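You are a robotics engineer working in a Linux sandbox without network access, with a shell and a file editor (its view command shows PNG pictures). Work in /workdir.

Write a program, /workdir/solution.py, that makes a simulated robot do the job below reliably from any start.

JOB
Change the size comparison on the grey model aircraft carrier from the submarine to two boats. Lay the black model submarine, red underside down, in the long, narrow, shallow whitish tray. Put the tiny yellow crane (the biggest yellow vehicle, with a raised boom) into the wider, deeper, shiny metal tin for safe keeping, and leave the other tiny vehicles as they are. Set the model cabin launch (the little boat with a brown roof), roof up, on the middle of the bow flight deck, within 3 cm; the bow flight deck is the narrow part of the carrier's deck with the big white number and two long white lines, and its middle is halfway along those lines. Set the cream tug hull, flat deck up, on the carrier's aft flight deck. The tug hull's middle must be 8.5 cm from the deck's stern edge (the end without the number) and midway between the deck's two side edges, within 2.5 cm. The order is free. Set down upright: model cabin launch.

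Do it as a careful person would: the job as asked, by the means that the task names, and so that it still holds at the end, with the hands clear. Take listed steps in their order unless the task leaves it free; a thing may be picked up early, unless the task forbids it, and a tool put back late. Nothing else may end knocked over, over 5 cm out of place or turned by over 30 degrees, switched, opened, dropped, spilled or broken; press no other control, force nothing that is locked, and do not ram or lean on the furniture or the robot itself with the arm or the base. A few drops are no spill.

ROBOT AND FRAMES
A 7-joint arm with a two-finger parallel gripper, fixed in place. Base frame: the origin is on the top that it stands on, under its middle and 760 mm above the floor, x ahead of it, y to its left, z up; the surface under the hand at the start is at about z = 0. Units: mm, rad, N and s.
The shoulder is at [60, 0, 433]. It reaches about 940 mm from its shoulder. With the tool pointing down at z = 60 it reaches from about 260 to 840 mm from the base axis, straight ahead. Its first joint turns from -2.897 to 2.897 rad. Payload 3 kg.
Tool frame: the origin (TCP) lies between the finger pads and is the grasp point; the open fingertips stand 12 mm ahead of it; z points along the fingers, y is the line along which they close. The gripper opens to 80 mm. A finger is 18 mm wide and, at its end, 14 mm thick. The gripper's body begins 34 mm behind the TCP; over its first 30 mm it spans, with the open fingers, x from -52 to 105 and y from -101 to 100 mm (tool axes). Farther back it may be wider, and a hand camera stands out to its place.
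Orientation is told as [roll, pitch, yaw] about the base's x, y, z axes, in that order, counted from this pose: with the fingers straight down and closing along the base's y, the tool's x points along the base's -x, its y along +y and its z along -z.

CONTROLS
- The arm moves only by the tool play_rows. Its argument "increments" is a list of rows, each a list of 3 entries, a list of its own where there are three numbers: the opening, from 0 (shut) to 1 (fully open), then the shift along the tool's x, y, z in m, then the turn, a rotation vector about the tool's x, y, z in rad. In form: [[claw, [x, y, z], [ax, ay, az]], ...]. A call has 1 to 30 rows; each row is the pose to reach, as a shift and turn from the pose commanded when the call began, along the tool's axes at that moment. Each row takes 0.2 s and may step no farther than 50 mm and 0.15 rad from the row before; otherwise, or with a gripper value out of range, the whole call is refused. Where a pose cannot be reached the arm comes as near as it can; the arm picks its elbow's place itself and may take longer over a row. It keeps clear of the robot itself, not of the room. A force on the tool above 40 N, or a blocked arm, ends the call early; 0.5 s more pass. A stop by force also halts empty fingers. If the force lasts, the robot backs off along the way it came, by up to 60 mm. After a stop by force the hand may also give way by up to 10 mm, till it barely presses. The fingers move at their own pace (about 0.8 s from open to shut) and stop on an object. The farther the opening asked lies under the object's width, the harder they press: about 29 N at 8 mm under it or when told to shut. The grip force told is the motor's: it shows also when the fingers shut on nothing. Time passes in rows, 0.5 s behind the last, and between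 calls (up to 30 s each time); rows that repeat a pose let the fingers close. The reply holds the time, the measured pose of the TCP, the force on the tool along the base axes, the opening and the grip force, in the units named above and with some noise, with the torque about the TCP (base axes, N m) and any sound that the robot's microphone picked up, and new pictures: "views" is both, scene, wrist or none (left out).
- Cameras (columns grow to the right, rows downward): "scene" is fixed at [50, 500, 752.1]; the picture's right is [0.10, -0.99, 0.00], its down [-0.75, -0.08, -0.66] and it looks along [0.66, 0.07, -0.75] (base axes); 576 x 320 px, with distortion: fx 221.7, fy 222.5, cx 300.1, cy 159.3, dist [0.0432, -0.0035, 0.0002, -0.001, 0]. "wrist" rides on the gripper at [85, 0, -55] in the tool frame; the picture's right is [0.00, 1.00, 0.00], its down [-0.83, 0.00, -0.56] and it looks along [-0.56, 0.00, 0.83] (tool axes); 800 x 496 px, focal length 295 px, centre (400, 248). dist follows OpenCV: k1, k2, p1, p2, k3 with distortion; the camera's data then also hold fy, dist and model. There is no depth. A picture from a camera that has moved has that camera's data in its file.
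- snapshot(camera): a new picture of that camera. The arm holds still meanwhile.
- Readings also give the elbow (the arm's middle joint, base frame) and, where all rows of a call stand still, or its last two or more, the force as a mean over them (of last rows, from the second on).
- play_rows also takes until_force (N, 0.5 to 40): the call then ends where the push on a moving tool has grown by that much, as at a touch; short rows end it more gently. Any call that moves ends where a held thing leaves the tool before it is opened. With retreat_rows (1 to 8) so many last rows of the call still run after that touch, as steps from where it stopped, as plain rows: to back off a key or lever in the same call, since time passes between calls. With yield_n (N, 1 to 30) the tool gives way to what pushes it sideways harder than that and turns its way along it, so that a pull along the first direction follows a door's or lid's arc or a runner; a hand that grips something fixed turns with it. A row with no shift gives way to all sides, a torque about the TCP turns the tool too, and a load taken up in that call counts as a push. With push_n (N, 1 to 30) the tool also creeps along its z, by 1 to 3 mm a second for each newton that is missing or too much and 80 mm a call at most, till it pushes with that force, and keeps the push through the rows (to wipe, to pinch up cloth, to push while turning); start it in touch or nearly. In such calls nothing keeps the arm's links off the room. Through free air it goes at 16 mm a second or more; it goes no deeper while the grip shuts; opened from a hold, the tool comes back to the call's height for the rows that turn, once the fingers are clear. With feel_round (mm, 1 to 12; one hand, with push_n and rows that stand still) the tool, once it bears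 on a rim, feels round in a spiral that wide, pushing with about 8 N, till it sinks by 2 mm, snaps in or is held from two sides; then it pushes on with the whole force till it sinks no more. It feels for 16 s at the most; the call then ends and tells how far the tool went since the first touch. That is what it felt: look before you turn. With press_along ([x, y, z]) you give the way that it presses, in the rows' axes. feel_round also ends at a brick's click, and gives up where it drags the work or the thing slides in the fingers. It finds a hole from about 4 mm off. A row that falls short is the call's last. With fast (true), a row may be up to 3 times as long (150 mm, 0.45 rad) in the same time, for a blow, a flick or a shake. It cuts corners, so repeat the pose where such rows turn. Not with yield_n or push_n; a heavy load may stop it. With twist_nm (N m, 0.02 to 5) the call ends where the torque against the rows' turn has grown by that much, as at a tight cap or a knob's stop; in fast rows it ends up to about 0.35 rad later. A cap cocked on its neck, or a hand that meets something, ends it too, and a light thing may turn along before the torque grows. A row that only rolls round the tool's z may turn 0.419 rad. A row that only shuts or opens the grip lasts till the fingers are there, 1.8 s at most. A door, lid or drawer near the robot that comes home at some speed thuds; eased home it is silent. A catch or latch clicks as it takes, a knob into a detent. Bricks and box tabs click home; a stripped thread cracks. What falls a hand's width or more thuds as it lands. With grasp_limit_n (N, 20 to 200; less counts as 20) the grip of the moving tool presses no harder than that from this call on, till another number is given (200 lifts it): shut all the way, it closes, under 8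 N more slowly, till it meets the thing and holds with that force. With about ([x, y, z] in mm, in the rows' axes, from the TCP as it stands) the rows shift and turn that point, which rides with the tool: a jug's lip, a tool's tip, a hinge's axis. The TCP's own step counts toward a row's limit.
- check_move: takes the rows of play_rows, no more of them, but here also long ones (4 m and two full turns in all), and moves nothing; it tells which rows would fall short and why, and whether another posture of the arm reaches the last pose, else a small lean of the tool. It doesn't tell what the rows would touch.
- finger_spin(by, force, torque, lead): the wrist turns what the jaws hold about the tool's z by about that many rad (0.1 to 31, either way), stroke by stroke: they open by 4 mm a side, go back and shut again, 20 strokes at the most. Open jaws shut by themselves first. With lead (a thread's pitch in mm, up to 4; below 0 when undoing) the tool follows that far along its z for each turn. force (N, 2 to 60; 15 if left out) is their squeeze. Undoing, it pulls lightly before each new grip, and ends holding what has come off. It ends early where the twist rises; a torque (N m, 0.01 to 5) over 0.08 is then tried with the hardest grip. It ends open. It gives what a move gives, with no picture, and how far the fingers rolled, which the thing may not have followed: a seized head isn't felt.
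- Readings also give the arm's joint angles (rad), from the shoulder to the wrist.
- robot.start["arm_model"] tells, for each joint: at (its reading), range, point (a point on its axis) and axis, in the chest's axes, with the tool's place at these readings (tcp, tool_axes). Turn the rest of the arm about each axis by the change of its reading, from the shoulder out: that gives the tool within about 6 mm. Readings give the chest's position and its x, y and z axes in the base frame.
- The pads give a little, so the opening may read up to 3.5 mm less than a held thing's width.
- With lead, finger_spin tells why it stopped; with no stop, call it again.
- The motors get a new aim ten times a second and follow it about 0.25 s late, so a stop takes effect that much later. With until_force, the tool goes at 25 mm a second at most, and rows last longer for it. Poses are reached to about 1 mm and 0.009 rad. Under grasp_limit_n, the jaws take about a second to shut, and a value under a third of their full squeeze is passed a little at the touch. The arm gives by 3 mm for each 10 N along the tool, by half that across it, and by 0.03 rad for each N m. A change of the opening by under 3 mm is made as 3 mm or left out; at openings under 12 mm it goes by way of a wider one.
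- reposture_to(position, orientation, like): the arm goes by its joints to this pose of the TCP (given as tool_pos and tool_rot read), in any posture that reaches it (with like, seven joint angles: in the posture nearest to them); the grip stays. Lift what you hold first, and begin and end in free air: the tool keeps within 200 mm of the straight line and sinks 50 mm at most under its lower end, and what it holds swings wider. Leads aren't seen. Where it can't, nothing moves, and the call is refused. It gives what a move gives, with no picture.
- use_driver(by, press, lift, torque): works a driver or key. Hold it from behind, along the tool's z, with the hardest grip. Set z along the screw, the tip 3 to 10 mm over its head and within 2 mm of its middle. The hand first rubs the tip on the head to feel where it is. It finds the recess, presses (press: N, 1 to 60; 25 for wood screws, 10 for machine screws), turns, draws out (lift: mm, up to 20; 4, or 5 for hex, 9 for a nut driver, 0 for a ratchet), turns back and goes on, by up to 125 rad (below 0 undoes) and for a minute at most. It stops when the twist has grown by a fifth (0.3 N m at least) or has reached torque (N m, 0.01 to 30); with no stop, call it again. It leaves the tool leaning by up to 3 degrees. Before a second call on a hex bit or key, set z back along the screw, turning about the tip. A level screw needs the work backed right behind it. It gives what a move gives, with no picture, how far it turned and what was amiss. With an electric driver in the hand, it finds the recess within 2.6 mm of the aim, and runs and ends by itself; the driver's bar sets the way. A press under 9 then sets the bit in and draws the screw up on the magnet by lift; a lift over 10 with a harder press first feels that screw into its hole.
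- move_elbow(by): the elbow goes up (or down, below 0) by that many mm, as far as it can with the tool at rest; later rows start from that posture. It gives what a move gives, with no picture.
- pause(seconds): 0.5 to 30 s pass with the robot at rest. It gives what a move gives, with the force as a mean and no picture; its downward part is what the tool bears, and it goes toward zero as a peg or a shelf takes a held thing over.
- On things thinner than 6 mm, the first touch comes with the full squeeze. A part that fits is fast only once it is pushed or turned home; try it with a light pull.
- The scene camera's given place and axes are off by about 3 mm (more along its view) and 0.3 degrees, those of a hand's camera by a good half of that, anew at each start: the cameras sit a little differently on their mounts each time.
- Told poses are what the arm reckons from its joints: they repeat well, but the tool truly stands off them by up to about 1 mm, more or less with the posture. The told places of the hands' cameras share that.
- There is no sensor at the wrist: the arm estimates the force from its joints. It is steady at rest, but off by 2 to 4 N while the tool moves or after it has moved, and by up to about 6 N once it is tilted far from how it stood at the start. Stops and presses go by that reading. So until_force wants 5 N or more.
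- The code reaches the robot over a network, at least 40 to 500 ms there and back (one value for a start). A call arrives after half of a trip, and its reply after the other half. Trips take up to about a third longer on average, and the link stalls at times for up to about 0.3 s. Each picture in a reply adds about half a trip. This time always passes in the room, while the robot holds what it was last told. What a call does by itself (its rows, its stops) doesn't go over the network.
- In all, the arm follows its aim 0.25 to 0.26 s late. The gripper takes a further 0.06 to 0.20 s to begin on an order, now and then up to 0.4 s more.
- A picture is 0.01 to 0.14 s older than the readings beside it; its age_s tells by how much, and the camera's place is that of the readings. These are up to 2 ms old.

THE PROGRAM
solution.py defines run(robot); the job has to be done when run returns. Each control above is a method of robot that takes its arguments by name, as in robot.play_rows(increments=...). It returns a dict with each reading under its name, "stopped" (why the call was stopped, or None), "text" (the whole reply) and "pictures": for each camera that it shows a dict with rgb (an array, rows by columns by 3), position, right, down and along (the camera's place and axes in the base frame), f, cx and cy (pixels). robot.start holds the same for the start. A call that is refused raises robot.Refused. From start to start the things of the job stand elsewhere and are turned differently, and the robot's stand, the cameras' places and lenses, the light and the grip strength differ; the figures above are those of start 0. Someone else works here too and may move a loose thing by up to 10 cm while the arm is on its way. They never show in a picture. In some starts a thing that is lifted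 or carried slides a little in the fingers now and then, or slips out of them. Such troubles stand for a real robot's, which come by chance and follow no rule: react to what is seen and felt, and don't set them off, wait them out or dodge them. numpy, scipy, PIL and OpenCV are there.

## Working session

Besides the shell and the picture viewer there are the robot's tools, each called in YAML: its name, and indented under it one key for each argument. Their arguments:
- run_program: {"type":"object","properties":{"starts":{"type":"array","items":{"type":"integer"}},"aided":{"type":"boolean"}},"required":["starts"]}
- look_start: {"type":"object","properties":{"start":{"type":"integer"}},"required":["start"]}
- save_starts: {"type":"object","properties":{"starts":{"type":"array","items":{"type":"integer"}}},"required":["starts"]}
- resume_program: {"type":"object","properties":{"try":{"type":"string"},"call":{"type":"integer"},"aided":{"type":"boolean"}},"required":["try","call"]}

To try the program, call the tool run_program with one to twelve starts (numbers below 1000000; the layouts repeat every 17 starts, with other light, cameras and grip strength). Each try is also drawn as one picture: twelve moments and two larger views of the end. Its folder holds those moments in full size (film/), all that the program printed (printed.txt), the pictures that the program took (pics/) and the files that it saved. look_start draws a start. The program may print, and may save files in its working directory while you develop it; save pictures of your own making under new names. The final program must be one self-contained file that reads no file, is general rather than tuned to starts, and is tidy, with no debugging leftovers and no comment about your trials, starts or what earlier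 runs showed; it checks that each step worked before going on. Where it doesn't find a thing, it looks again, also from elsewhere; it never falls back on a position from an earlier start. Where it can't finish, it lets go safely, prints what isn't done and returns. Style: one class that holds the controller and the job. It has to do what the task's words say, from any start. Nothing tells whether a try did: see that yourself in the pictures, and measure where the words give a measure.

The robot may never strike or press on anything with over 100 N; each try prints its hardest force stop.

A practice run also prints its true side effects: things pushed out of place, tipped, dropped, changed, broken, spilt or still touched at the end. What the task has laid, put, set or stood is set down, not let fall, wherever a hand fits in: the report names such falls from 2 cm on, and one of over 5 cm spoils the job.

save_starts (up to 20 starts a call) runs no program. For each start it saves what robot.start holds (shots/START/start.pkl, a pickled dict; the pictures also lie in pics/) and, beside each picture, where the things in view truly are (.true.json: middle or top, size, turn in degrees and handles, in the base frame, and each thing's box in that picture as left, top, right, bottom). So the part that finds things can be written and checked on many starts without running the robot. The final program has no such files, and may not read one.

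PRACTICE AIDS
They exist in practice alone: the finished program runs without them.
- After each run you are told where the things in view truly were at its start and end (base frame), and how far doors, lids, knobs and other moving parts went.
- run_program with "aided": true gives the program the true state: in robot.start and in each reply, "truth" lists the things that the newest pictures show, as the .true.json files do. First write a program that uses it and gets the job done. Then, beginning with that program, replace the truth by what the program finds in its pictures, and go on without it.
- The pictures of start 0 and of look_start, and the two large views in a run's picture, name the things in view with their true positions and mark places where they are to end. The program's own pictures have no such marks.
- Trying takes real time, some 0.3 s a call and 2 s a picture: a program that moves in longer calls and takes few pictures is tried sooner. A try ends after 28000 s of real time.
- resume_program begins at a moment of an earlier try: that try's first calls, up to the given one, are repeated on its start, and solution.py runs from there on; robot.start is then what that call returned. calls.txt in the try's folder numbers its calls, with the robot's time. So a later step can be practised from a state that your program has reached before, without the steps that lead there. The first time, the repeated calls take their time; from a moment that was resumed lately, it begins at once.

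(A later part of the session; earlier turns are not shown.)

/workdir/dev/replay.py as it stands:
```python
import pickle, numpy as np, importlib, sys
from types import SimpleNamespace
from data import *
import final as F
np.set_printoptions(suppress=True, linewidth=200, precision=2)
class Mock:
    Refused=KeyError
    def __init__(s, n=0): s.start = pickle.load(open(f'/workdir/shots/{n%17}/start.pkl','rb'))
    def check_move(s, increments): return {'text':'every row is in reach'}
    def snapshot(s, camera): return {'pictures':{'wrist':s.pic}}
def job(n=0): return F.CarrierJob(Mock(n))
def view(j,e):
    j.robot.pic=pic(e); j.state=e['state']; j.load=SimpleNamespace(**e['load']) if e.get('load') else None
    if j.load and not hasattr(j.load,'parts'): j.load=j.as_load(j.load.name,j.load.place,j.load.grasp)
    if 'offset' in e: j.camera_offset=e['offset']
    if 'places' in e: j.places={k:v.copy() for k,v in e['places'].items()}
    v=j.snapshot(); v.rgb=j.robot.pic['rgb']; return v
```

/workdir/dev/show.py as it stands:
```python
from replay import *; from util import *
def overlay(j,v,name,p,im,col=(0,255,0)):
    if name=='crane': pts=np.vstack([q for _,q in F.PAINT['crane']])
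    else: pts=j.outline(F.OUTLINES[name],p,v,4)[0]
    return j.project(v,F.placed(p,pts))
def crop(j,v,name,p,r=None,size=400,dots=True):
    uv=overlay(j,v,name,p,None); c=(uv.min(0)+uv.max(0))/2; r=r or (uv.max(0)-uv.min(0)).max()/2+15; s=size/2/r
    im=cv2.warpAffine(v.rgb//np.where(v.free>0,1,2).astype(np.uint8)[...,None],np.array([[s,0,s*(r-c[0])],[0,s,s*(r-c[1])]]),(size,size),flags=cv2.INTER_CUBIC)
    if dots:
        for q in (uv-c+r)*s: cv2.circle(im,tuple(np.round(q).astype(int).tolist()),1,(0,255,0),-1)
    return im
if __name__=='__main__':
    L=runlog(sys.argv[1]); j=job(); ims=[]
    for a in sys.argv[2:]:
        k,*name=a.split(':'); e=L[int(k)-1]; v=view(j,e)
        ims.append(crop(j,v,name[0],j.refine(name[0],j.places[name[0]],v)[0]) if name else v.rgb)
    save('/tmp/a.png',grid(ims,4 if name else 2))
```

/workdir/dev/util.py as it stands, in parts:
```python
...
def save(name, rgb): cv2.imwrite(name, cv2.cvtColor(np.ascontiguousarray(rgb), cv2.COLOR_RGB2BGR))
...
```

run_program:
  starts: [36,37,38,41,43,44,45,46,48,50]
  aided: true

```text
start 36: the program ran to its end; ended at 262 s after 112 calls; force stops 0; side effects: none; picture: runs/011_start36/film.png
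truly, at the start (base frame, mm): model submarine middle [619.0, 265.0, 99.0], turned -87.0 degrees; weighing tray top [290.0, 229.0, 1.0], turned 105.0 degrees; tiny crash crane middle [623.0, 438.0, 92.0], turned -90.0 degrees; offcut tin middle [350.0, 530.0, 14.0], turned 0.0 degrees; model cabin launch middle [418.0, 354.0, 16.0], turned -90.0 degrees; bow flight deck top [652.0, 630.0, 82.0], turned -90.0 degrees; tug hull middle [372.0, 746.0, 10.0], turned -85.0 degrees; aft flight deck top [638.0, 265.0, 82.0], turned -90.0 degrees; dial middle [520.0, -160.0, 48.0], turned to 0.0 degrees (shut 0.0, open 355.0); kitchen timer middle [520.0, -160.0, 17.0], turned -90.0 degrees; booklet cover middle [464.0, 180.0, 3.0], turned to -0.0 degrees (shut 0.0, open 180.0); instruction booklet middle [464.0, 180.0, 1.0], turned -91.0 degrees; plain light sprue rod middle [529.0, 190.0, 4.0], turned -90.0 degrees; light runner with three pins middle [518.0, 205.0, 5.0], turned -90.0 degrees; stubby thick light offcut middle [490.0, 212.0, 5.0], turned -90.0 degrees; thin dark sprue rod middle [497.0, 214.0, 4.0], turned -87.0 degrees
truly, at the end (base frame, mm): model submarine middle [290.0, 229.0, 21.0], turned -75.0 degrees; weighing tray top [290.0, 229.0, 1.0], turned 105.0 degrees; tiny crash crane middle [351.0, 530.0, 14.0], turned -26.0 degrees; offcut tin middle [350.0, 530.0, 14.0], turned 0.0 degrees; model cabin launch middle [656.0, 632.0, 98.0], turned 50.0 degrees; bow flight deck top [652.0, 630.0, 82.0], turned -90.0 degrees; tug hull middle [637.0, 266.0, 92.0], turned -89.0 degrees; aft flight deck top [638.0, 265.0, 82.0], turned -90.0 degrees; short dark pinned offcut middle [537.0, 275.0, 4.0], turned -90.0 degrees; thick dark runner with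 an end pin middle [531.0, 238.0, 5.0], turned -90.0 degrees; dark T-shaped runner middle [521.0, 255.0, 5.0], turned -90.0 degrees; very thin light sprue rod middle [514.0, 243.0, 4.0], turned -90.0 degrees; light runner with three pins middle [518.0, 205.0, 5.0], turned -90.0 degrees; plain light sprue rod middle [529.0, 190.0, 4.0], turned -90.0 degrees; long light runner with a short branch middle [508.0, 230.0, 5.0], turned -90.0 degrees; short light pinned offcut middle [500.0, 250.0, 4.0], turned -90.0 degrees
truly, parts that move: dial turns from 0 (shut) to 355 (open) degrees: 0 at the start, 0 to 0 on the way, 0 at the end; booklet cover turns from 0 (shut) to 180 (open) degrees: -0 at the start, -0 to -0 on the way, -0 at the end; kitchen scale tare button slides from 0 (shut) to 2 (open) mm: -0 at the start, -0 to -0 on the way, -0 at the end
Done: submarine in the tray, crane in the tin, launch on the bow deck, tug hull on the aft deck.

start 37: the program ran to its end; ended at 211 s after 108 calls; force stops 0; side effects: none; picture: runs/011_start37/film.png
truly, at the start (base frame, mm): model submarine middle [619.0, 265.0, 99.0], turned -87.0 degrees; weighing tray top [347.0, 310.0, 1.0], turned 95.0 degrees; tiny crash crane middle [623.0, 438.0, 92.0], turned -90.0 degrees; offcut tin middle [303.0, 516.0, 14.0], turned -87.0 degrees; model cabin launch middle [206.0, 429.0, 16.0], turned -90.0 degrees; bow flight deck top [652.0, 630.0, 82.0], turned -90.0 degrees; tug hull middle [434.0, 683.0, 10.0], turned -85.0 degrees; aft flight deck top [638.0, 265.0, 82.0], turned -90.0 degrees; plain light sprue rod middle [529.0, 190.0, 4.0], turned -90.0 degrees; light runner with three pins middle [518.0, 205.0, 5.0], turned -90.0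 degrees; booklet cover middle [464.0, 180.0, 3.0], turned to -0.0 degrees (shut 0.0, open 180.0); thin dark sprue rod middle [497.0, 214.0, 4.0], turned -87.0 degrees; stubby thick light offcut middle [490.0, 212.0, 5.0], turned -90.0 degrees; long light runner with a short branch middle [508.0, 230.0, 5.0], turned -90.0 degrees; thick dark runner with an end pin middle [531.0, 238.0, 5.0], turned -90.0 degrees; long light runner with a long branch middle [497.0, 236.0, 5.0], turned -90.0 degrees
truly, at the end (base frame, mm): model submarine middle [347.0, 311.0, 21.0], turned -85.0 degrees; weighing tray top [346.0, 310.0, 1.0], turned 95.0 degrees; tiny crash crane middle [303.0, 518.0, 14.0], turned -112.0 degrees; offcut tin middle [303.0, 516.0, 14.0], turned -87.0 degrees; model cabin launch middle [655.0, 631.0, 98.0], turned 50.0 degrees; bow flight deck top [652.0, 630.0, 82.0], turned -90.0 degrees; tug hull middle [638.0, 266.0, 92.0], turned -89.0 degrees; aft flight deck top [638.0, 265.0, 82.0], turned -90.0 degrees; thick dark runner with an end pin middle [531.0, 238.0, 5.0], turned -90.0 degrees; short dark pinned offcut middle [537.0, 275.0, 4.0], turned -90.0 degrees; dark T-shaped runner middle [521.0, 255.0, 5.0], turned -90.0 degrees; very thin light sprue rod middle [514.0, 243.0, 4.0], turned -90.0 degrees; plain light sprue rod middle [529.0, 190.0, 4.0], turned -90.0 degrees; light runner with three pins middle [518.0, 205.0, 5.0], turned -90.0 degrees; long light runner with a short branch middle [508.0, 230.0, 5.0], turned -90.0 degrees; short light pinned offcut middle [500.0, 250.0, 4.0], turned -90.0 degrees
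truly, parts that move: booklet cover turns from 0 (shut) to 180 (open) degrees: -0 at the start, -0 to -0 on the way, -0 at the end; dial turns from 0 (shut) to 355 (open) degrees: 0 at the start, 0 to 0 on the way, 0 at the end
Done: submarine in the tray, crane in the tin, launch on the bow deck, tug hull on the aft deck.

start 38: the program ran to its end; ended at 275 s after 122 calls; force stops 0; side effects: none; picture: runs/011_start38/film.png
truly, at the start (base frame, mm): model submarine middle [619.0, 215.0, 99.0], turned -87.0 degrees; weighing tray top [301.0, 200.0, 1.0], turned -125.0 degrees; tiny crash crane middle [623.0, 388.0, 92.0], turned -90.0 degrees; offcut tin middle [223.0, 393.0, 14.0], turned 97.0 degrees; model cabin launch middle [389.0, 447.0, 16.0], turned -90.0 degrees; bow flight deck top [652.0, 580.0, 82.0], turned -90.0 degrees; tug hull middle [369.0, 591.0, 10.0], turned -85.0 degrees; aft flight deck top [638.0, 215.0, 82.0], turned -90.0 degrees; long light runner with a short branch middle [508.0, 180.0, 5.0], turned -90.0 degrees; long light runner with a long branch middle [497.0, 186.0, 5.0], turned -90.0 degrees; light runner with three pins middle [518.0, 155.0, 5.0], turned -90.0 degrees; stubby thick light offcut middle [490.0, 162.0, 5.0], turned -90.0 degrees; thick dark runner with an end pin middle [531.0, 188.0, 5.0], turned -90.0 degrees; thin dark sprue rod middle [497.0, 164.0, 4.0], turned -87.0 degrees; thin dark sprue rod middle [492.0, 185.0, 4.0], turned -90.0 degrees; dark T-shaped runner middle [521.0, 205.0, 5.0], turned -90.0 degrees
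truly, at the end (base frame, mm): model submarine middle [302.0, 200.0, 21.0], turned -125.0 degrees; weighing tray top [302.0, 200.0, 1.0], turned -125.0 degrees; offcut tin middle [223.0, 393.0, 14.0], turned 97.0 degrees; model cabin launch middle [653.0, 579.0, 98.0], turned 50.0 degrees; bow flight deck top [652.0, 580.0, 82.0], turned -90.0 degrees; tug hull middle [637.0, 214.0, 92.0], turned -89.0 degrees; aft flight deck top [638.0, 215.0, 82.0], turned -90.0 degrees; short dark pinned offcut middle [537.0, 225.0, 4.0], turned -90.0 degrees; thick dark runner with an end pin middle [531.0, 188.0, 5.0], turned -90.0 degrees; dark T-shaped runner middle [521.0, 205.0, 5.0], turned -90.0 degrees; very thin light sprue rod middle [514.0, 193.0, 4.0], turned -90.0 degrees; long light runner with a short branch middle [508.0, 180.0, 5.0], turned -90.0 degrees; light runner with three pins middle [518.0, 155.0, 5.0], turned -90.0 degrees; plain light sprue rod middle [529.0, 140.0, 4.0], turned -90.0 degrees; short light pinned offcut middle [500.0, 200.0, 4.0], turned -90.0 degrees; long light runner with a long branch middle [497.0, 186.0, 5.0], turned -90.0 degrees
truly, parts that move: dial turns from 0 (shut) to 355 (open) degrees: 0 at the start, 0 to 0 on the way, 0 at the end; booklet cover turns from 0 (shut) to 180 (open) degrees: -0 at the start, -0 to -0 on the way, -0 at the end; kitchen scale tare button slides from 0 (shut) to 2 (open) mm: -0 at the start, -0 to -0 on the way, -0 at the end
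crane: it does not show where it was
Done: submarine in the tray, crane in the tin, launch on the bow deck, tug hull on the aft deck.

start 41: the program ran to its end; ended at 249 s after 121 calls; force stops 0; side effects: none; picture: runs/011_start41/film.png
truly, at the start (base frame, mm): model submarine middle [619.0, 215.0, 99.0], turned -87.0 degrees; weighing tray top [290.0, 170.0, 1.0], turned -88.0 degrees; tiny crash crane middle [623.0, 388.0, 92.0], turned -90.0 degrees; offcut tin middle [207.0, 454.0, 14.0], turned -82.0 degrees; model cabin launch middle [456.0, 281.0, 16.0], turned -90.0 degrees; bow flight deck top [652.0, 580.0, 82.0], turned -90.0 degrees; tug hull middle [401.0, 545.0, 10.0], turned -85.0 degrees; aft flight deck top [638.0, 215.0, 82.0], turned -90.0 degrees; booklet cover middle [464.0, 130.0, 3.0], turned to -0.0 degrees (shut 0.0, open 180.0); instruction booklet middle [464.0, 130.0, 1.0], turned -91.0 degrees; stubby thick light offcut middle [490.0, 162.0, 5.0], turned -90.0 degrees; thin dark sprue rod middle [497.0, 164.0, 4.0], turned -87.0 degrees; light runner with three pins middle [518.0, 155.0, 5.0], turned -90.0 degrees; plain light sprue rod middle [529.0, 140.0, 4.0], turned -90.0 degrees; long light runner with a short branch middle [508.0, 180.0, 5.0], turned -90.0 degrees; thin dark sprue rod middle [492.0, 185.0, 4.0], turned -90.0 degrees
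truly, at the end (base frame, mm): model submarine middle [296.0, 169.0, 21.0], turned -89.0 degrees; weighing tray top [296.0, 170.0, 1.0], turned -89.0 degrees; offcut tin middle [207.0, 454.0, 14.0], turned -82.0 degrees; model cabin launch middle [653.0, 573.0, 98.0], turned -90.0 degrees; tug hull middle [638.0, 214.0, 92.0], turned -90.0 degrees; aft flight deck top [638.0, 215.0, 82.0], turned -90.0 degrees; short dark pinned offcut middle [537.0, 225.0, 4.0], turned -90.0 degrees; thick dark runner with an end pin middle [531.0, 188.0, 5.0], turned -90.0 degrees; dark T-shaped runner middle [521.0, 205.0, 5.0], turned -90.0 degrees; very thin light sprue rod middle [514.0, 193.0, 4.0], turned -90.0 degrees; light runner with three pins middle [518.0, 155.0, 5.0], turned -90.0 degrees; plain light sprue rod middle [529.0, 140.0, 4.0], turned -90.0 degrees; long light runner with a short branch middle [508.0, 180.0, 5.0], turned -90.0 degrees; short light pinned offcut middle [500.0, 200.0, 4.0], turned -90.0 degrees; long light runner with a long branch middle [497.0, 186.0, 5.0], turned -90.0 degrees; short thin dark sprue rod middle [498.0, 227.0, 4.0], turned -90.0 degrees
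truly, parts that move: booklet cover turns from 0 (shut) to 180 (open) degrees: -0 at the start, -0 to -0 on the way, -0 at the end; dial turns from 0 (shut) to 355 (open) degrees: 0 at the start, 0 to 0 on the way, 0 at the end; turntable platter turns from 0 (shut) to 360 (open) degrees: -0 at the start, -0 to -0 on the way, -0 at the end
Done: submarine in the tray, crane in the tin, launch on the bow deck, tug hull on the aft deck.

start 43: the program ran to its end; ended at 352 s after 170 calls; force stops 0; side effects: none; picture: runs/011_start43/film.png
truly, at the start (base frame, mm): model submarine middle [619.0, 265.0, 99.0], turned -87.0 degrees; weighing tray top [265.0, 287.0, 1.0], turned -90.0 degrees; tiny crash crane middle [623.0, 438.0, 92.0], turned -90.0 degrees; offcut tin middle [376.0, 374.0, 14.0], turned -63.0 degrees; model cabin launch middle [456.0, 505.0, 16.0], turned -90.0 degrees; bow flight deck top [652.0, 630.0, 82.0], turned -90.0 degrees; tug hull middle [384.0, 697.0, 10.0], turned -85.0 degrees; aft flight deck top [638.0, 265.0, 82.0], turned -90.0 degrees; booklet cover middle [464.0, 180.0, 3.0], turned to -0.0 degrees (shut 0.0, open 180.0); instruction booklet middle [464.0, 180.0, 1.0], turned -91.0 degrees; dial middle [520.0, -160.0, 48.0], turned to 0.0 degrees (shut 0.0, open 355.0); plain light sprue rod middle [529.0, 190.0, 4.0], turned -90.0 degrees; stubby thick light offcut middle [490.0, 212.0, 5.0], turned -90.0 degrees; light runner with three pins middle [518.0, 205.0, 5.0], turned -90.0 degrees; thin dark sprue rod middle [497.0, 214.0, 4.0], turned -87.0 degrees; long light runner with a short branch middle [508.0, 230.0, 5.0], turned -90.0 degrees
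truly, at the end (base frame, mm): model submarine middle [268.0, 287.0, 21.0], turned -90.0 degrees; weighing tray top [265.0, 287.0, 1.0], turned -90.0 degrees; offcut tin middle [376.0, 374.0, 14.0], turned -63.0 degrees; model cabin launch middle [654.0, 630.0, 98.0], turned 50.0 degrees; bow flight deck top [652.0, 630.0, 82.0], turned -90.0 degrees; tug hull middle [388.0, 698.0, 10.0], turned -93.0 degrees; aft flight deck top [638.0, 265.0, 82.0], turned -90.0 degrees; destroyer hull middle [250.0, 700.0, 9.0], turned -78.0 degrees; kitchen scale tare button middle [334.0, 875.0, 19.0], slid to -0.0 (shut 0.0, open 2.0); history plaque middle [576.0, 611.0, 26.0], turned -90.0 degrees; frigate hull middle [180.0, 690.0, 9.0], turned -93.0 degrees; aircraft sprue middle [524.0, 506.0, 18.0], turned -90.0 degrees; kitchen scale middle [420.0, 930.0, 9.0], turned -90.0 degrees; sanding stick middle [531.0, 502.0, 2.0], turned -90.0 degrees; red paint brush middle [245.0, 929.0, 3.0], turned -86.0 degrees; blue detail brush middle [205.0, 919.0, 3.0], turned -93.0 degrees
truly, parts that move: booklet cover turns from 0 (shut) to 180 (open) degrees: -0 at the start, -0 to -0 on the way, -0 at the end; dial turns from 0 (shut) to 355 (open) degrees: 0 at the start, 0 to 0 on the way, 0 at the end; turntable platter turns from 0 (shut) to 360 (open) degrees: -0 at the start, -0 to -0 on the way, -0 at the end; kitchen scale tare button slides from 0 (shut) to 2 (open) mm: -0 at the start, -0 to -0 on the way, -0 at the end; turntable switch slides from 0 (shut) to 10 (open) mm: 0 at the start, 0 to 0 on the way, 0 at the end
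submarine: it does not show where it was
tug: the carrier is nowhere to be seen
tug: the carrier is nowhere to be seen
Not done: the tug is not in its place at the carrier.

start 44: the program ran to its end; ended at 240 s after 109 calls; force stops 0; side effects: none; picture: runs/011_start44/film.png
truly, at the start (base frame, mm): model submarine middle [619.0, 265.0, 99.0], turned -87.0 degrees; weighing tray top [317.0, 205.0, 1.0], turned 83.0 degrees; tiny crash crane middle [623.0, 438.0, 92.0], turned -90.0 degrees; offcut tin middle [253.0, 411.0, 14.0], turned 100.0 degrees; model cabin launch middle [216.0, 546.0, 16.0], turned -90.0 degrees; bow flight deck top [652.0, 630.0, 82.0], turned -90.0 degrees; tug hull middle [331.0, 642.0, 10.0], turned -85.0 degrees; aft flight deck top [638.0, 265.0, 82.0], turned -90.0 degrees; tiny jet middle [190.0, 272.0, 4.0], turned -90.0 degrees; spare runner middle [190.0, 270.0, 2.0], turned -90.0 degrees; frigate hull middle [180.0, 690.0, 9.0], turned -93.0 degrees; destroyer hull middle [250.0, 700.0, 9.0], turned -78.0 degrees; weighing tray middle [317.0, 205.0, 7.0], turned 83.0 degrees; tiny narrow delta jet middle [497.0, 486.0, 9.0], turned -90.0 degrees; tiny folded-wing radar plane middle [505.0, 453.0, 12.0], turned -90.0 degrees; tiny short-winged fighter middle [498.0, 524.0, 8.0], turned -90.0 degrees
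truly, at the end (base frame, mm): model submarine middle [316.0, 205.0, 21.0], turned -97.0 degrees; weighing tray top [317.0, 205.0, 1.0], turned 83.0 degrees; offcut tin middle [253.0, 411.0, 14.0], turned 100.0 degrees; tug hull middle [637.0, 265.0, 92.0], turned -90.0 degrees; aft flight deck top [638.0, 265.0, 82.0], turned -90.0 degrees; thick dark runner with an end pin middle [531.0, 238.0, 5.0], turned -90.0 degrees; short dark pinned offcut middle [537.0, 275.0, 4.0], turned -90.0 degrees; dark T-shaped runner middle [521.0, 255.0, 5.0], turned -90.0 degrees; very thin light sprue rod middle [514.0, 243.0, 4.0], turned -90.0 degrees; plain light sprue rod middle [529.0, 190.0, 4.0], turned -90.0 degrees; light runner with three pins middle [518.0, 205.0, 5.0], turned -90.0 degrees; long light runner with a short branch middle [508.0, 230.0, 5.0], turned -90.0 degrees; short light pinned offcut middle [500.0, 250.0, 4.0], turned -90.0 degrees; long light runner with a long branch middle [497.0, 236.0, 5.0], turned -90.0 degrees; short thin dark sprue rod middle [498.0, 277.0, 4.0], turned -90.0 degrees; thin dark sprue rod middle [497.0, 214.0, 4.0], turned -87.0 degrees
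truly, parts that move: dial turns from 0 (shut) to 355 (open) degrees: 0 at the start, 0 to 0 on the way, 0 at the end; booklet cover turns from 0 (shut) to 180 (open) degrees: -0 at the start, -0 to -0 on the way, -0 at the end; turntable platter turns from 0 (shut) to 360 (open) degrees: -0 at the start, -0 to -0 on the way, -0 at the end; kitchen scale tare button slides from 0 (shut) to 2 (open) mm: -0 at the start, -0 to -0 on the way, -0 at the end
Done: submarine in the tray, crane in the tin, launch on the bow deck, tug hull on the aft deck.

start 45: the program ran to its end; ended at 225 s after 123 calls; force stops 0; side effects: none; picture: runs/011_start45/film.png
truly, at the start (base frame, mm): model submarine middle [619.0, 215.0, 99.0], turned -87.0 degrees; weighing tray top [326.0, 235.0, 1.0], turned 90.0 degrees; tiny crash crane middle [623.0, 388.0, 92.0], turned -90.0 degrees; offcut tin middle [389.0, 461.0, 14.0], turned -12.0 degrees; model cabin launch middle [429.0, 291.0, 16.0], turned -90.0 degrees; bow flight deck top [652.0, 580.0, 82.0], turned -90.0 degrees; tug hull middle [427.0, 704.0, 10.0], turned -85.0 degrees; aft flight deck top [638.0, 215.0, 82.0], turned -90.0 degrees; booklet cover middle [464.0, 130.0, 3.0], turned to -0.0 degrees (shut 0.0, open 180.0); plain light sprue rod middle [529.0, 140.0, 4.0], turned -90.0 degrees; light runner with three pins middle [518.0, 155.0, 5.0], turned -90.0 degrees; stubby thick light offcut middle [490.0, 162.0, 5.0], turned -90.0 degrees; thin dark sprue rod middle [497.0, 164.0, 4.0], turned -87.0 degrees; long light runner with a short branch middle [508.0, 180.0, 5.0], turned -90.0 degrees; thin dark sprue rod middle [492.0, 185.0, 4.0], turned -90.0 degrees; long light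 runner with a long branch middle [497.0, 186.0, 5.0], turned -90.0 degrees
truly, at the end (base frame, mm): model submarine middle [326.0, 235.0, 21.0], turned -90.0 degrees; weighing tray top [328.0, 234.0, 1.0], turned 90.0 degrees; tiny crash crane middle [389.0, 462.0, 14.0], turned -38.0 degrees; offcut tin middle [389.0, 461.0, 14.0], turned -12.0 degrees; model cabin launch middle [653.0, 580.0, 98.0], turned 50.0 degrees; bow flight deck top [652.0, 580.0, 82.0], turned -90.0 degrees; tug hull middle [638.0, 214.0, 92.0], turned -90.0 degrees; aft flight deck top [638.0, 215.0, 82.0], turned -90.0 degrees; short dark pinned offcut middle [537.0, 225.0, 4.0], turned -90.0 degrees; thick dark runner with an end pin middle [531.0, 188.0, 5.0], turned -90.0 degrees; dark T-shaped runner middle [521.0, 205.0, 5.0], turned -90.0 degrees; very thin light sprue rod middle [514.0, 193.0, 4.0], turned -90.0 degrees; long light runner with a short branch middle [508.0, 180.0, 5.0], turned -90.0 degrees; light runner with three pins middle [518.0, 155.0, 5.0], turned -90.0 degrees; plain light sprue rod middle [529.0, 140.0, 4.0], turned -90.0 degrees; short light pinned offcut middle [500.0, 200.0, 4.0], turned -90.0 degrees
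truly, parts that move: booklet cover turns from 0 (shut) to 180 (open) degrees: -0 at the start, -0 to -0 on the way, -0 at the end; dial turns from 0 (shut) to 355 (open) degrees: 0 at the start, 0 to 0 on the way, 0 at the end; kitchen scale tare button slides from 0 (shut) to 2 (open) mm: -0 at the start, -0 to -0 on the way, -0 at the end
tug: it does not show where it was
Done: submarine in the tray, crane in the tin, launch on the bow deck, tug hull on the aft deck.

start 46: the program ran to its end; ended at 748 s after 410 calls; force stops 0; side effects: none; picture: runs/011_start46/film.png
truly, at the start (base frame, mm): model submarine middle [619.0, 215.0, 99.0], turned -87.0 degrees; weighing tray top [310.0, 150.0, 1.0], turned -90.0 degrees; tiny crash crane middle [623.0, 388.0, 92.0], turned -90.0 degrees; offcut tin middle [387.0, 528.0, 14.0], turned -8.0 degrees; model cabin launch middle [215.0, 434.0, 16.0], turned -90.0 degrees; bow flight deck top [652.0, 580.0, 82.0], turned -90.0 degrees; tug hull middle [366.0, 684.0, 10.0], turned -85.0 degrees; aft flight deck top [638.0, 215.0, 82.0], turned -90.0 degrees; sprue corner middle [497.0, 263.0, 2.0], turned -90.0 degrees; tiny folded-wing radar plane middle [505.0, 403.0, 12.0], turned -90.0 degrees; short light pinned offcut middle [500.0, 200.0, 4.0], turned -90.0 degrees; thin dark sprue rod middle [492.0, 185.0, 4.0], turned -90.0 degrees; long light runner with a long branch middle [497.0, 186.0, 5.0], turned -90.0 degrees; weighing tray middle [310.0, 150.0, 7.0], turned -90.0 degrees; dark T-shaped runner middle [521.0, 205.0, 5.0], turned -90.0 degrees; tiny narrow delta jet middle [497.0, 436.0, 9.0], turned -90.0 degrees
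truly, at the end (base frame, mm): model submarine middle [619.0, 215.0, 99.0], turned -87.0 degrees; weighing tray top [310.0, 150.0, 1.0], turned -90.0 degrees; tiny crash crane middle [384.0, 529.0, 14.0], turned -123.0 degrees; offcut tin middle [387.0, 528.0, 14.0], turned -8.0 degrees; model cabin launch middle [657.0, 575.0, 98.0], turned 50.0 degrees; bow flight deck top [652.0, 580.0, 82.0], turned -90.0 degrees; tug hull middle [261.0, 395.0, 10.0], turned -117.0 degrees; aft flight deck top [638.0, 215.0, 82.0], turned -90.0 degrees; tiny tow tractor middle [622.0, 444.0, 87.0], turned -90.0 degrees; tiny tow tractor middle [639.0, 438.0, 87.0], turned -90.0 degrees; sprue stub middle [620.0, 452.0, 84.0], turned -90.0 degrees; tiny fire truck middle [626.0, 472.0, 89.0], turned -90.0 degrees; sprue stub middle [628.0, 482.0, 88.0], turned -90.0 degrees; model aircraft carrier middle [636.0, 404.0, 96.0], turned -90.0 degrees; ship nameplate middle [566.0, 407.0, 26.0], turned -90.0 degrees; tiny wide-winged bomber middle [548.0, 420.0, 28.0], turned -90.0 degrees
truly, parts that move: dial turns from 0 (shut) to 355 (open) degrees: 0 at the start, 0 to 0 on the way, 0 at the end; booklet cover turns from 0 (shut) to 180 (open) degrees: -0 at the start, -0 to -0 on the way, -0 at the end; turntable platter turns from 0 (shut) to 360 (open) degrees: -0 at the start, -0 to -0 on the way, -0 at the end; kitchen scale tare button slides from 0 (shut) to 2 (open) mm: -0 at the start, -0 to -0 on the way, -0 at the end
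submarine: the tray is nowhere to be seen
crane: it does not show where it was
tug: it does not show where it was
submarine: the tray is nowhere to be seen
Not done: the submarine is not in its place at the tray.
Not done: the tug is not in its place at the carrier.

start 48: the program ran to its end; ended at 336 s after 158 calls; force stops 0; side effects: none; picture: runs/011_start48/film.png
truly, at the start (base frame, mm): model submarine middle [619.0, 215.0, 99.0], turned -87.0 degrees; weighing tray top [301.0, 212.0, 1.0], turned 61.0 degrees; tiny crash crane middle [623.0, 388.0, 92.0], turned -90.0 degrees; offcut tin middle [248.0, 403.0, 14.0], turned 11.0 degrees; model cabin launch middle [441.0, 495.0, 16.0], turned -90.0 degrees; bow flight deck top [652.0, 580.0, 82.0], turned -90.0 degrees; tug hull middle [447.0, 625.0, 10.0], turned -85.0 degrees; aft flight deck top [638.0, 215.0, 82.0], turned -90.0 degrees; sprue corner middle [497.0, 263.0, 2.0], turned -90.0 degrees; short light pinned offcut middle [500.0, 200.0, 4.0], turned -90.0 degrees; thin dark sprue rod middle [492.0, 185.0, 4.0], turned -90.0 degrees; long light runner with a long branch middle [497.0, 186.0, 5.0], turned -90.0 degrees; dark T-shaped runner middle [521.0, 205.0, 5.0], turned -90.0 degrees; weighing tray middle [301.0, 212.0, 7.0], turned 61.0 degrees; stubby thick light offcut middle [490.0, 162.0, 5.0], turned -90.0 degrees; long light runner with a short branch middle [508.0, 180.0, 5.0], turned -90.0 degrees
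truly, at the end (base frame, mm): model submarine middle [301.0, 214.0, 21.0], turned 60.0 degrees; weighing tray top [302.0, 211.0, 1.0], turned 61.0 degrees; tiny crash crane middle [247.0, 402.0, 14.0], turned -14.0 degrees; offcut tin middle [248.0, 403.0, 14.0], turned 11.0 degrees; tug hull middle [448.0, 625.0, 10.0], turned -86.0 degrees; aft flight deck top [638.0, 215.0, 82.0], turned -90.0 degrees; history plaque middle [576.0, 561.0, 26.0], turned -90.0 degrees; aircraft sprue middle [524.0, 456.0, 18.0], turned -90.0 degrees; sanding stick middle [531.0, 452.0, 2.0], turned -90.0 degrees; destroyer hull middle [250.0, 650.0, 9.0], turned -78.0 degrees; kitchen scale tare button middle [334.0, 825.0, 19.0], slid to -0.0 (shut 0.0, open 2.0); kitchen scale middle [420.0, 880.0, 9.0], turned -90.0 degrees; frigate hull middle [180.0, 640.0, 9.0], turned -93.0 degrees; wooden display base middle [651.0, 419.0, 15.0], turned -90.0 degrees; model aircraft carrier middle [636.0, 404.0, 96.0], turned -90.0 degrees; red paint brush middle [245.0, 879.0, 3.0], turned -86.0 degrees
truly, parts that move: dial turns from 0 (shut) to 355 (open) degrees: 0 at the start, 0 to 0 on the way, 0 at the end; booklet cover turns from 0 (shut) to 180 (open) degrees: -0 at the start, -0 to -0 on the way, -0 at the end; kitchen scale tare button slides from 0 (shut) to 2 (open) mm: -0 at the start, -0 to -0 on the way, -0 at the end
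submarine: it does not show where it was
submarine: it does not show where it was
tug: the carrier is nowhere to be seen
tug: the carrier is nowhere to be seen
Not done: the tug is not in its place at the carrier.

start 50: the program ran to its end; ended at 748 s after 378 calls; force stops 0; side effects: none; picture: runs/011_start50/film.png
truly, at the start (base frame, mm): model submarine middle [619.0, 265.0, 99.0], turned -87.0 degrees; weighing tray top [306.0, 257.0, 1.0], turned -81.0 degrees; tiny crash crane middle [623.0, 438.0, 92.0], turned -90.0 degrees; offcut tin middle [364.0, 475.0, 14.0], turned -169.0 degrees; model cabin launch middle [373.0, 262.0, 16.0], turned -90.0 degrees; bow flight deck top [652.0, 630.0, 82.0], turned -90.0 degrees; tug hull middle [373.0, 752.0, 10.0], turned -85.0 degrees; aft flight deck top [638.0, 265.0, 82.0], turned -90.0 degrees; tiny jet middle [190.0, 272.0, 4.0], turned -90.0 degrees; spare runner middle [190.0, 270.0, 2.0], turned -90.0 degrees; frigate hull middle [180.0, 690.0, 9.0], turned -93.0 degrees; destroyer hull middle [250.0, 700.0, 9.0], turned -78.0 degrees; weighing tray middle [306.0, 257.0, 7.0], turned -81.0 degrees; cork sanding block middle [190.0, 100.0, 12.0], turned -82.0 degrees
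truly, at the end (base frame, mm): model submarine middle [311.0, 256.0, 21.0], turned -85.0 degrees; weighing tray top [306.0, 257.0, 1.0], turned -81.0 degrees; offcut tin middle [364.0, 475.0, 14.0], turned -169.0 degrees; model cabin launch middle [419.0, 359.0, 16.0], turned -135.0 degrees; bow flight deck top [652.0, 630.0, 82.0], turned -90.0 degrees; tug hull middle [637.0, 265.0, 92.0], turned -90.0 degrees; aft flight deck top [638.0, 265.0, 82.0], turned -90.0 degrees; short dark pinned offcut middle [535.0, 275.0, 4.0], turned -90.0 degrees; model aircraft carrier middle [636.0, 454.0, 96.0], turned -90.0 degrees; thick dark runner with an end pin middle [529.0, 238.0, 5.0], turned -90.0 degrees; dark T-shaped runner middle [519.0, 255.0, 5.0], turned -90.0 degrees; very thin light sprue rod middle [513.0, 244.0, 4.0], turned -90.0 degrees; long light runner with a short branch middle [506.0, 230.0, 5.0], turned -90.0 degrees; short thin dark sprue rod middle [496.0, 277.0, 4.0], turned -90.0 degrees; short light pinned offcut middle [499.0, 250.0, 4.0], turned -90.0 degrees; light runner with three pins middle [516.0, 205.0, 5.0], turned -90.0 degrees
truly, parts that move: dial turns from 0 (shut) to 355 (open) degrees: 0 at the start, 0 to 0 on the way, 0 at the end; booklet cover turns from 0 (shut) to 180 (open) degrees: -0 at the start, -0 to -0 on the way, -0 at the end; kitchen scale tare button slides from 0 (shut) to 2 (open) mm: -0 at the start, -0 to -0 on the way, -0 at the end
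submarine: it slipped out of the fingers
launch: something is in the way of the hand
Not done: the launch is not in its place at the carrier.
```

```bash
cd /workdir/dev; python summ.py 011 | cut -c1-190 | head -150
```

```text
== 011_start36  261.7
    218.1 track#32 carrier False 0.45 d 0.4 err [ 1.2 -1.5  0. ] 0° tilt None
== 011_start37  211.2
== 011_start38  274.5
    110.0    TRUTH moved tiny crash crane [623.0, 388.0, 92.0] -90.0 -> [637.0, 331.0, 92.0] -90.0 0
    110.0 track#16 crane False -0.97 d 0.0 err [ 59.1 -14.    0. ] 174° tilt 0
    110.0 LET_GO RuntimeError('it does not show where it was') None
== 011_start41  248.8
     67.5    STOP row 15: touch [290.8, 174.9, 25.5] [0.1, -1.8, 0.2] 17.0 None
     69.0    TRUTH moved model submarine [291.0, 170.0, 21.0] -88.0 -> [284.0, 170.0, 19.0] -89.0 41
     69.0    TRUTH moved weighing tray/top [290.0, 170.0, 1.0] -88.0 -> [296.0, 170.0, 1.0] -89.0 None
     69.0    TRUTH moved weighing tray [290.0, 170.0, 7.0] -88.0 -> [296.0, 170.0, 7.0] -89.0 0
  BAD   76.1 search#12 submarine 1 0.62 [290.29 168.86   4.     1.59] err [-1.2 -6.3  6. ] 0° tilt 41 rival ['0.48', '0.13'] cpu 2.3
     76.1    roll -54
     76.1 ROLL_UPRIGHT
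     86.4    STOP row 11: touch [287.4, 159.3, 35.0] [-0.1, -1.2, 0.0] 0.0 None
     89.8    TRUTH moved model submarine [282.0, 170.0, 18.0] -89.0 -> [295.0, 170.0, 21.0] -89.0 1
    136.6    STOP row 15: touch [207.1, 451.4, 20.0] [-0.8, 0.0, -0.4] 6.5 None
== 011_start43  349.7
     47.4    TRUTH moved model submarine [619.0, 265.0, 99.0] -87.0 -> [626.0, 318.0, 99.0] -88.0 19
     47.4 track#8 submarine False 0.00 d 4.2 err [-49.6   9.1   3. ] 1° tilt 19
     47.4 LET_GO RuntimeError('it does not show where it was') None
     54.9    roll -21
     94.7    roll -21
     94.7 ROLL_UPRIGHT
    105.0    STOP row 10: touch [263.1, 276.1, 34.6] [-0.4, -1.0, 0.2] 0.0 None
    107.5    TRUTH moved model submarine [262.0, 287.0, 21.0] -90.0 -> [268.0, 287.0, 21.0] -90.0 1
    156.8 plan launch carrier 55 None cpu 0.0
    156.8 plan launch bench 110 (array([ 0. ,  1.6, 15.5, 34. , 60. ]), 3, 0, array([279.6, 493.4,   0. ,   1.2])) cpu 0.2
    267.3 track#42 carrier False 0.41 d 1.0 err [-1.   0.4  0. ] 0° tilt None
  BAD  271.8 search#43 carrier 1 0.16 [664.61 394.24  82.     4.7 ] err [-59.8 -28.6   0. ] 179° tilt None rival ['0.00'] cpu 0.5
    275.2 LET_GO LookupError('the carrier is nowhere to be seen') tug
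    328.9 track#53 carrier False 0.41 d 1.3 err [-1.2  0.7  0. ] 0° tilt None
  BAD  333.4 search#54 carrier 1 0.16 [664.55 394.65  82.     4.7 ] err [-59.3 -28.6   0. ] 179° tilt None rival ['0.00'] cpu 0.5
    336.7 LET_GO LookupError('the carrier is nowhere to be seen') tug
    349.7    TRUTH moved tug hull [386.0, 698.0, 14.0] -90.0 -> [388.0, 698.0, 10.0] -93.0 0
== 011_start44  239.0
== 011_start45  224.8
     66.7    STOP row 15: touch [327.5, 240.5, 25.5] [1.1, 0.4, -0.7] 17.0 None
    166.8    TRUTH moved tug hull [427.0, 704.0, 10.0] -85.0 -> [362.0, 697.0, 10.0] -70.0 0
    166.8 track#31 tug False 0.21 d 2.4 err [-18.1 -65.4   0. ] -17° tilt 0
    166.8 LET_GO RuntimeError('it does not show where it was') None
== 011_start46  747.9
  BAD   10.7 search#4 tug 4 0.85 [371.6  685.03   0.     1.7 ] err [ 0.5 -5.7  0. ] 2° tilt 0 rival ['0.59', '0.59'] cpu 3.6
     83.3 LET_GO LookupError('the tray is nowhere to be seen') None
     95.8    TRUTH moved tiny crash crane [623.0, 388.0, 92.0] -90.0 -> [695.0, 396.0, 92.0] -87.0 0
     95.8 track#22 crane False -0.98 d 6.5 err [31.9 68.4  0. ] -8° tilt 0
     95.8 LET_GO RuntimeError('it does not show where it was') None
    161.4 track#36 carrier False 0.48 d 2.2 err [-3.4 -3.3  0. ] 0° tilt None
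  BAD  180.9 search#39 tug 1 0.73 [369.96 687.33   0.     4.82] err [ 3.  -4.2  0. ] -179° tilt 0 rival ['0.55', '0.50'] cpu 0.4
    186.0 plan tug carrier 55 None cpu 0.6
    186.0 plan tug bench 110 (array([ 0. ,  0. ,  2.5, 54. ,  0. ]), 3, 0, array([381.3, 356.5,   0. ,   4. ])) cpu 0.6
    191.9 track#41 tug False 0.30 d 5.0 err [1.  0.4 0. ] -175° tilt 0
    191.9 LET_GO RuntimeError('it does not show where it was') None
    200.5 plan tug carrier 55 None cpu 0.7
    200.5 plan tug bench 110 (array([ 0. ,  0. ,  2.5, 54. ,  0. ]), 3, 0, array([381.3, 356.5,   0. ,   4. ])) cpu 0.8
  BAD  229.3 search#47 tug 1 0.73 [380.44 361.72   0.     3.95] err [-0.4  4.5  0. ] 178° tilt 0 rival ['0.40', '0.40'] cpu 0.4
    234.9 plan tug carrier 55 None cpu 0.5
    234.9 plan tug bench 110 (array([ 0. ,  0. ,  2.5, 54. ,  0. ]), 0, 0, array([381.3, 356.5,   0. ,   4. ])) cpu 0.3
    245.0 track#51 tug False 0.31 d 0.5 err [ 5.  -1.5  0. ] 179° tilt 0
    265.0 plan tug carrier 55 None cpu 0.4
    265.0 plan tug bench 110 (array([ 0. ,  0. ,  2.5, 54. ,  0. ]), 0, 0, array([381.3, 356.5,   0. ,   4. ])) cpu 0.3
    275.3 track#56 tug False 0.42 d 2.8 err [-1.6 -1.5  0. ] -178° tilt 0
    296.6 plan tug carrier 55 None cpu 0.4
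    296.6 plan tug bench 110 (array([ 0. ,  0. ,  2.5, 54. ,  0. ]), 0, 0, array([381.3, 356.5,   0. ,   4. ])) cpu 0.3
    306.9 track#61 tug False 0.34 d 2.0 err [ 3.2 -1.8  0. ] -179° tilt 0
    327.0 plan tug carrier 55 None cpu 0.4
    327.0 plan tug bench 110 (array([ 0. ,  0. ,  2.5, 54. ,  0. ]), 0, 0, array([381.3, 356.5,   0. ,   4. ])) cpu 0.3
    357.5 plan tug carrier 55 None cpu 0.4
    357.5 plan tug bench 110 (array([ 0. ,  0. ,  2.5, 54. ,  0. ]), 0, 0, array([381.3, 356.5,   0. ,   4. ])) cpu 0.2
    367.7 track#71 tug False 0.35 d 2.5 err [ 3.  -2.6  0. ] 179° tilt 0
    387.4 plan tug carrier 55 None cpu 0.4
    387.4 plan tug bench 110 (array([ 0. ,  0. ,  2.5, 54. ,  0. ]), 0, 0, array([381.3, 356.5,   0. ,   4. ])) cpu 0.3
    397.5 track#76 tug False 0.36 d 1.5 err [ 3.1 -2.   0. ] 179° tilt 0
    407.5    STOP row 15: touch [381.3, 356.5, 17.7] [0.1, -1.1, 1.2] 34.4 None
  BAD  474.1 search#91 tray 1 0.46 [283.69 877.     0.     1.62] err [-727.   -26.3    0. ] -176° tilt None rival ['0.30', '0.29'] cpu 0.4
    474.1 LET_GO LookupError('the tray is nowhere to be seen') None
    487.8 plan tug carrier 55 None cpu 0.4
    487.8 plan tug bench 110 (array([ 0. ,  0. ,  2.5, 54. ,  0. ]), 0, 0, array([264.4, 400.8,   0. ,   4.2])) cpu 0.4
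    498.3 track#98 tug False 0.36 d 1.2 err [ 3.1 -1.8  0. ] -179° tilt 0
    520.9 plan tug carrier 55 None cpu 0.4
    520.9 plan tug bench 110 (array([ 0. ,  0. ,  2.5, 54. ,  0. ]), 0, 0, array([264.4, 400.8,   0. ,   1.1])) cpu 0.3
    553.0 plan tug carrier 55 None cpu 0.4
    553.0 plan tug bench 110 (array([ 0. ,  0. ,  2.5, 54. ,  0. ]), 0, 0, array([264.4, 400.8,   0. ,   4.2])) cpu 0.3
    563.6 track#108 tug False 0.38 d 2.9 err [ 2.6 -2.4  0. ] -179° tilt 0
    585.3 plan tug carrier 55 None cpu 0.4
    585.3 plan tug bench 110 (array([ 0. ,  0. ,  2.5, 54. ,  0. ]), 0, 0, array([264.4, 400.8,   0. ,   4.2])) cpu 0.3
    595.8 track#113 tug False 0.37 d 3.1 err [ 3.2 -2.1  0. ] 179° tilt 0
    617.5 plan tug carrier 55 None cpu 0.4
    617.5 plan tug bench 110 (array([ 0. ,  0. ,  2.5, 54. ,  0. ]), 0, 0, array([264.4, 400.8,   0. ,   4.2])) cpu 0.3
    622.6 track#116 tug False 0.45 d 4.8 err [ 4.  -0.9  0. ] 178° tilt 0
    650.3 plan tug carrier 55 None cpu 0.4
    650.3 plan tug bench 110 (array([ 0. ,  0. ,  2.5, 54. ,  0. ]), 0, 0, array([264.4, 400.8,   0. ,   4.2])) cpu 0.3
    661.2 track#123 tug False 0.33 d 1.4 err [ 5.1 -2.6  0. ] -179° tilt 0
    682.9 plan tug carrier 55 None cpu 0.4
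    682.9 plan tug bench 110 (array([ 0. ,  0. ,  2.5, 54. ,  0. ]), 3, 0, array([264.4, 400.8,   0. ,   4.2])) cpu 0.3
    696.9    TRUTH moved tug hull [262.0, 395.0, 10.0] -116.0 -> [258.0, 397.0, 10.0] -115.0 0
    714.9 plan tug carrier 55 None cpu 0.4
    714.9 plan tug bench 110 (array([ 0. ,  0. ,  2.5, 54. ,  0. ]), 0, 0, array([264.4, 400.8,   0. ,   4.2])) cpu 0.3
    725.8 track#133 tug False 0.38 d 2.9 err [ 3.2 -2.2  0. ] 179° tilt 0
== 011_start48  332.5
     48.2    TRUTH moved model submarine [619.0, 215.0, 99.0] -87.0 -> [639.0, 272.0, 99.0] -87.0 11
     48.2    TRUTH moved model submarine [639.0, 272.0, 99.0] -87.0 -> [647.0, 300.0, 99.0] -87.0 9
     48.2 track#8 submarine False 0.00 d 2.4 err [-81.3  32.    2. ] 0° tilt 9
     48.2 LET_GO RuntimeError('it does not show where it was') None
     79.4 track#14 submarine False 0.36 d 0.7 err [2.4 0.5 2. ] 0° tilt 9
     79.4 LET_GO RuntimeError('it does not show where it was') None
    104.2 track#19 submarine False 0.32 d 0.7 err [2.8 0.4 2. ] 0° tilt 9
    130.8    roll 12
    250.1 track#42 carrier False 0.49 d 0.4 err [ 1.1 -1.   0. ] 0° tilt None
    258.0 LET_GO LookupError('the carrier is nowhere to be seen') tug
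    276.0    roll 12
    312.7 track#53 carrier False 0.50 d 0.3 err [ 1.2 -0.8  0. ] 0° tilt None
    320.8 LET_GO LookupError('the carrier is nowhere to be seen') tug
== 011_start50  748.2
     62.7    STOP row 5: the held thing left the tool; the commanded pose is  [305.2, 261.2, 43.1] [-0.5, -1.0, 1.9] 6.2 None
     62.7 LET_GO RuntimeError('it slipped out of the fingers') None
     64.7    TRUTH moved model submarine [288.0, 255.0, 17.0] -87.0 -> [302.0, 255.0, 20.0] -85.0 26
     66.8    roll -36
     66.8 ROLL_UPRIGHT
     76.8    STOP row 11: touch [303.9, 244.0, 34.8] [-1.2, -1.0, 1.1] 0.0 None
     79.6    TRUTH moved model submarine [301.0, 255.0, 20.0] -85.0 -> [311.0, 256.0, 21.0] -85.0 7
    115.2    STOP row 11: touch [364.5, 475.7, 31.0] [-0.8, -1.3, 0.8] 1.5 None
    116.5    STOP row 4: touche [364.6, 476.1, 31.0] [-1.2, -0.9, 1.2] 1.5 None
    127.6 plan launch carrier 55 None cpu 3.4
    127.6 plan launch bench 110 (array([ 0. ,  0. ,  2.5, 36. ,  0. ]), 0, 0, array([420.7, 360.7,   0. ,   0.8])) cpu 0.6
    142.6    STOP row 10: touch [373.1, 264.6, 15.5] [-1.5, -1.0, 3.7] 35.5 None
    142.6 LET_GO RuntimeError('something is in the way of the hand') None
    150.8 plan launch carrier 55 None cpu 2.3
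    150.8 plan launch bench 110 (array([ 0. ,  0. ,  2.5, 29. ,  8. ]), 0, 0, array([420.7, 360.7,   0. ,   0.8])) cpu 0.4
    185.5 plan launch carrier 55 None cpu 4.3
    185.5 plan launch bench 110 (array([ 0. ,  0. ,  2.5, 29. ,  8. ]), 0, 0, array([420.7, 360.7,   0. ,   0.8])) cpu 0.3
    222.5 plan launch carrier 55 None cpu 4.4
    222.5 plan launch bench 110 (array([ 0. ,  0. ,  2.5, 29. ,  8. ]), 0, 0, array([420.7, 360.7,   0. ,   0.8])) cpu 0.2
    259.2 plan launch carrier 55 None cpu 4.0
    259.2 plan launch bench 110 (array([ 0. ,  0. ,  2.5, 29. ,  8. ]), 0, 0, array([420.7, 360.7,   0. ,   0.8])) cpu 0.2
    295.6 plan launch carrier 55 None cpu 4.1
    295.6 plan launch bench 110 (array([ 0. ,  0. ,  2.5, 29. ,  8. ]), 0, 0, array([420.7, 360.7,   0. ,   0.8])) cpu 0.2
    332.0 plan launch carrier 55 None cpu 3.9
    332.0 plan launch bench 110 (array([ 0. ,  0. ,  2.5, 29. ,  8. ]), 0, 0, array([420.7, 360.7,   0. ,   0.8])) cpu 0.2
    368.1 plan launch carrier 55 None cpu 3.8
    368.1 plan launch bench 110 (array([ 0. ,  0. ,  2.5, 29. ,  8. ]), 0, 0, array([420.7, 360.7,   0. ,   0.8])) cpu 0.2
    456.4 plan launch carrier 55 None cpu 3.7
    456.4 plan launch bench 110 (array([ 0. ,  0. ,  2.5, 29. ,  8. ]), 0, 0, array([420.7, 360.7,   0. ,   0.8])) cpu 0.2
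    492.3 plan launch carrier 55 None cpu 3.9
    492.3 plan launch bench 110 (array([ 0. ,  0. ,  2.5, 29. ,  8. ]), 0, 0, array([420.7, 360.7,   0. ,   0.8])) cpu 0.2
    528.5 plan launch carrier 55 None cpu 3.9
    528.5 plan launch bench 110 (array([ 0. ,  0. ,  2.5, 29. ,  8. ]), 0, 0, array([420.7, 360.7,   0. ,   0.8])) cpu 0.2
    564.6 plan launch carrier 55 None cpu 3.8
    564.6 plan launch bench 110 (array([ 0. ,  0. ,  2.5, 29. ,  8. ]), 0, 0, array([420.7, 360.7,   0. ,   0.8])) cpu 0.2
```

```bash
cd /workdir/dev; python summ.py 011 | cut -c1-190 | tail -32; python show.py 011_start43 42 43 && cp /tmp/a.png /tmp/b.png; python show.py 011_start48 42 43; python - <<'E'
from PIL import Image
a=Image.open('/tmp/b.png');b=Image.open('/tmp/a.png')
c=Image.new('RGB',(a.width,a.height+b.height));c.paste(a,(0,0));c.paste(b,(0,a.height));c.save('/tmp/a.png')
E
```

```text
    492.3 plan launch bench 110 (array([ 0. ,  0. ,  2.5, 29. ,  8. ]), 0, 0, array([420.7, 360.7,   0. ,   0.8])) cpu 0.2
    528.5 plan launch carrier 55 None cpu 3.9
    528.5 plan launch bench 110 (array([ 0. ,  0. ,  2.5, 29. ,  8. ]), 0, 0, array([420.7, 360.7,   0. ,   0.8])) cpu 0.2
    564.6 plan launch carrier 55 None cpu 3.8
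    564.6 plan launch bench 110 (array([ 0. ,  0. ,  2.5, 29. ,  8. ]), 0, 0, array([420.7, 360.7,   0. ,   0.8])) cpu 0.2
    600.8 plan launch carrier 55 None cpu 3.8
    600.8 plan launch bench 110 (array([ 0. ,  0. ,  2.5, 29. ,  8. ]), 0, 0, array([420.7, 360.7,   0. ,   0.8])) cpu 0.2
    636.8 plan launch carrier 55 None cpu 3.7
    636.8 plan launch bench 110 (array([ 0. ,  0. ,  2.5, 29. ,  8. ]), 0, 0, array([420.7, 360.7,   0. ,   0.8])) cpu 0.2
    672.8 plan launch carrier 55 None cpu 4.0
    672.8 plan launch bench 110 (array([ 0. ,  0. ,  2.5, 29. ,  8. ]), 0, 0, array([420.7, 360.7,   0. ,   0.8])) cpu 0.2
    708.8 plan launch carrier 55 None cpu 4.3
    708.8 plan launch bench 110 (array([ 0. ,  0. ,  2.5, 29. ,  8. ]), 0, 0, array([420.7, 360.7,   0. ,   0.8])) cpu 0.2
('carrier', 'close') min [0.0, 0.0, 0.0] rival [0.22, 0.23]
('carrier', 'survey') min [0.82, 0.85, 0.85] rival [0.25, 0.31]
('carrier', 'track') min [0.55, 0.58, 0.59] rival 
('crane', 'close') min [0.42, 0.54, 0.59] rival [0.4, 0.41]
('crane', 'track') min [0.1, 0.14, 0.33] rival 
('launch', 'close') min [0.8, 0.8, 0.8] rival [0.52, 0.52]
('launch', 'survey') min [0.77, 0.77, 0.81] rival [0.6, 0.64]
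('launch', 'track') min [0.56, 0.73, 0.73] rival 
('submarine', 'close') min [0.48, 0.55, 0.57] rival [0.32, 0.39]
('submarine', 'track') min [0.51, 0.53, 0.53] rival 
('tin', 'close') min [0.7, 0.7, 0.71] rival [0.53, 0.53]
('tin', 'survey') min [0.73, 0.76, 0.77] rival [0.57, 0.58]
('tin', 'track') min [0.49, 0.49, 0.49] rival 
('tray', 'close') min [0.6, 0.6, 0.61] rival [0.66, 0.7]
('tray', 'survey') min [0.62, 0.62, 0.66] rival [0.63, 0.65]
('tray', 'track') min [0.41, 0.73, 0.74] rival 
('tug', 'close') min [0.71, 0.71, 0.72] rival [0.55, 0.6]
('tug', 'survey') min [0.76, 0.81, 0.83] rival [0.65, 0.68]
('tug', 'track') min [0.16, 0.29, 0.33] rival 
```

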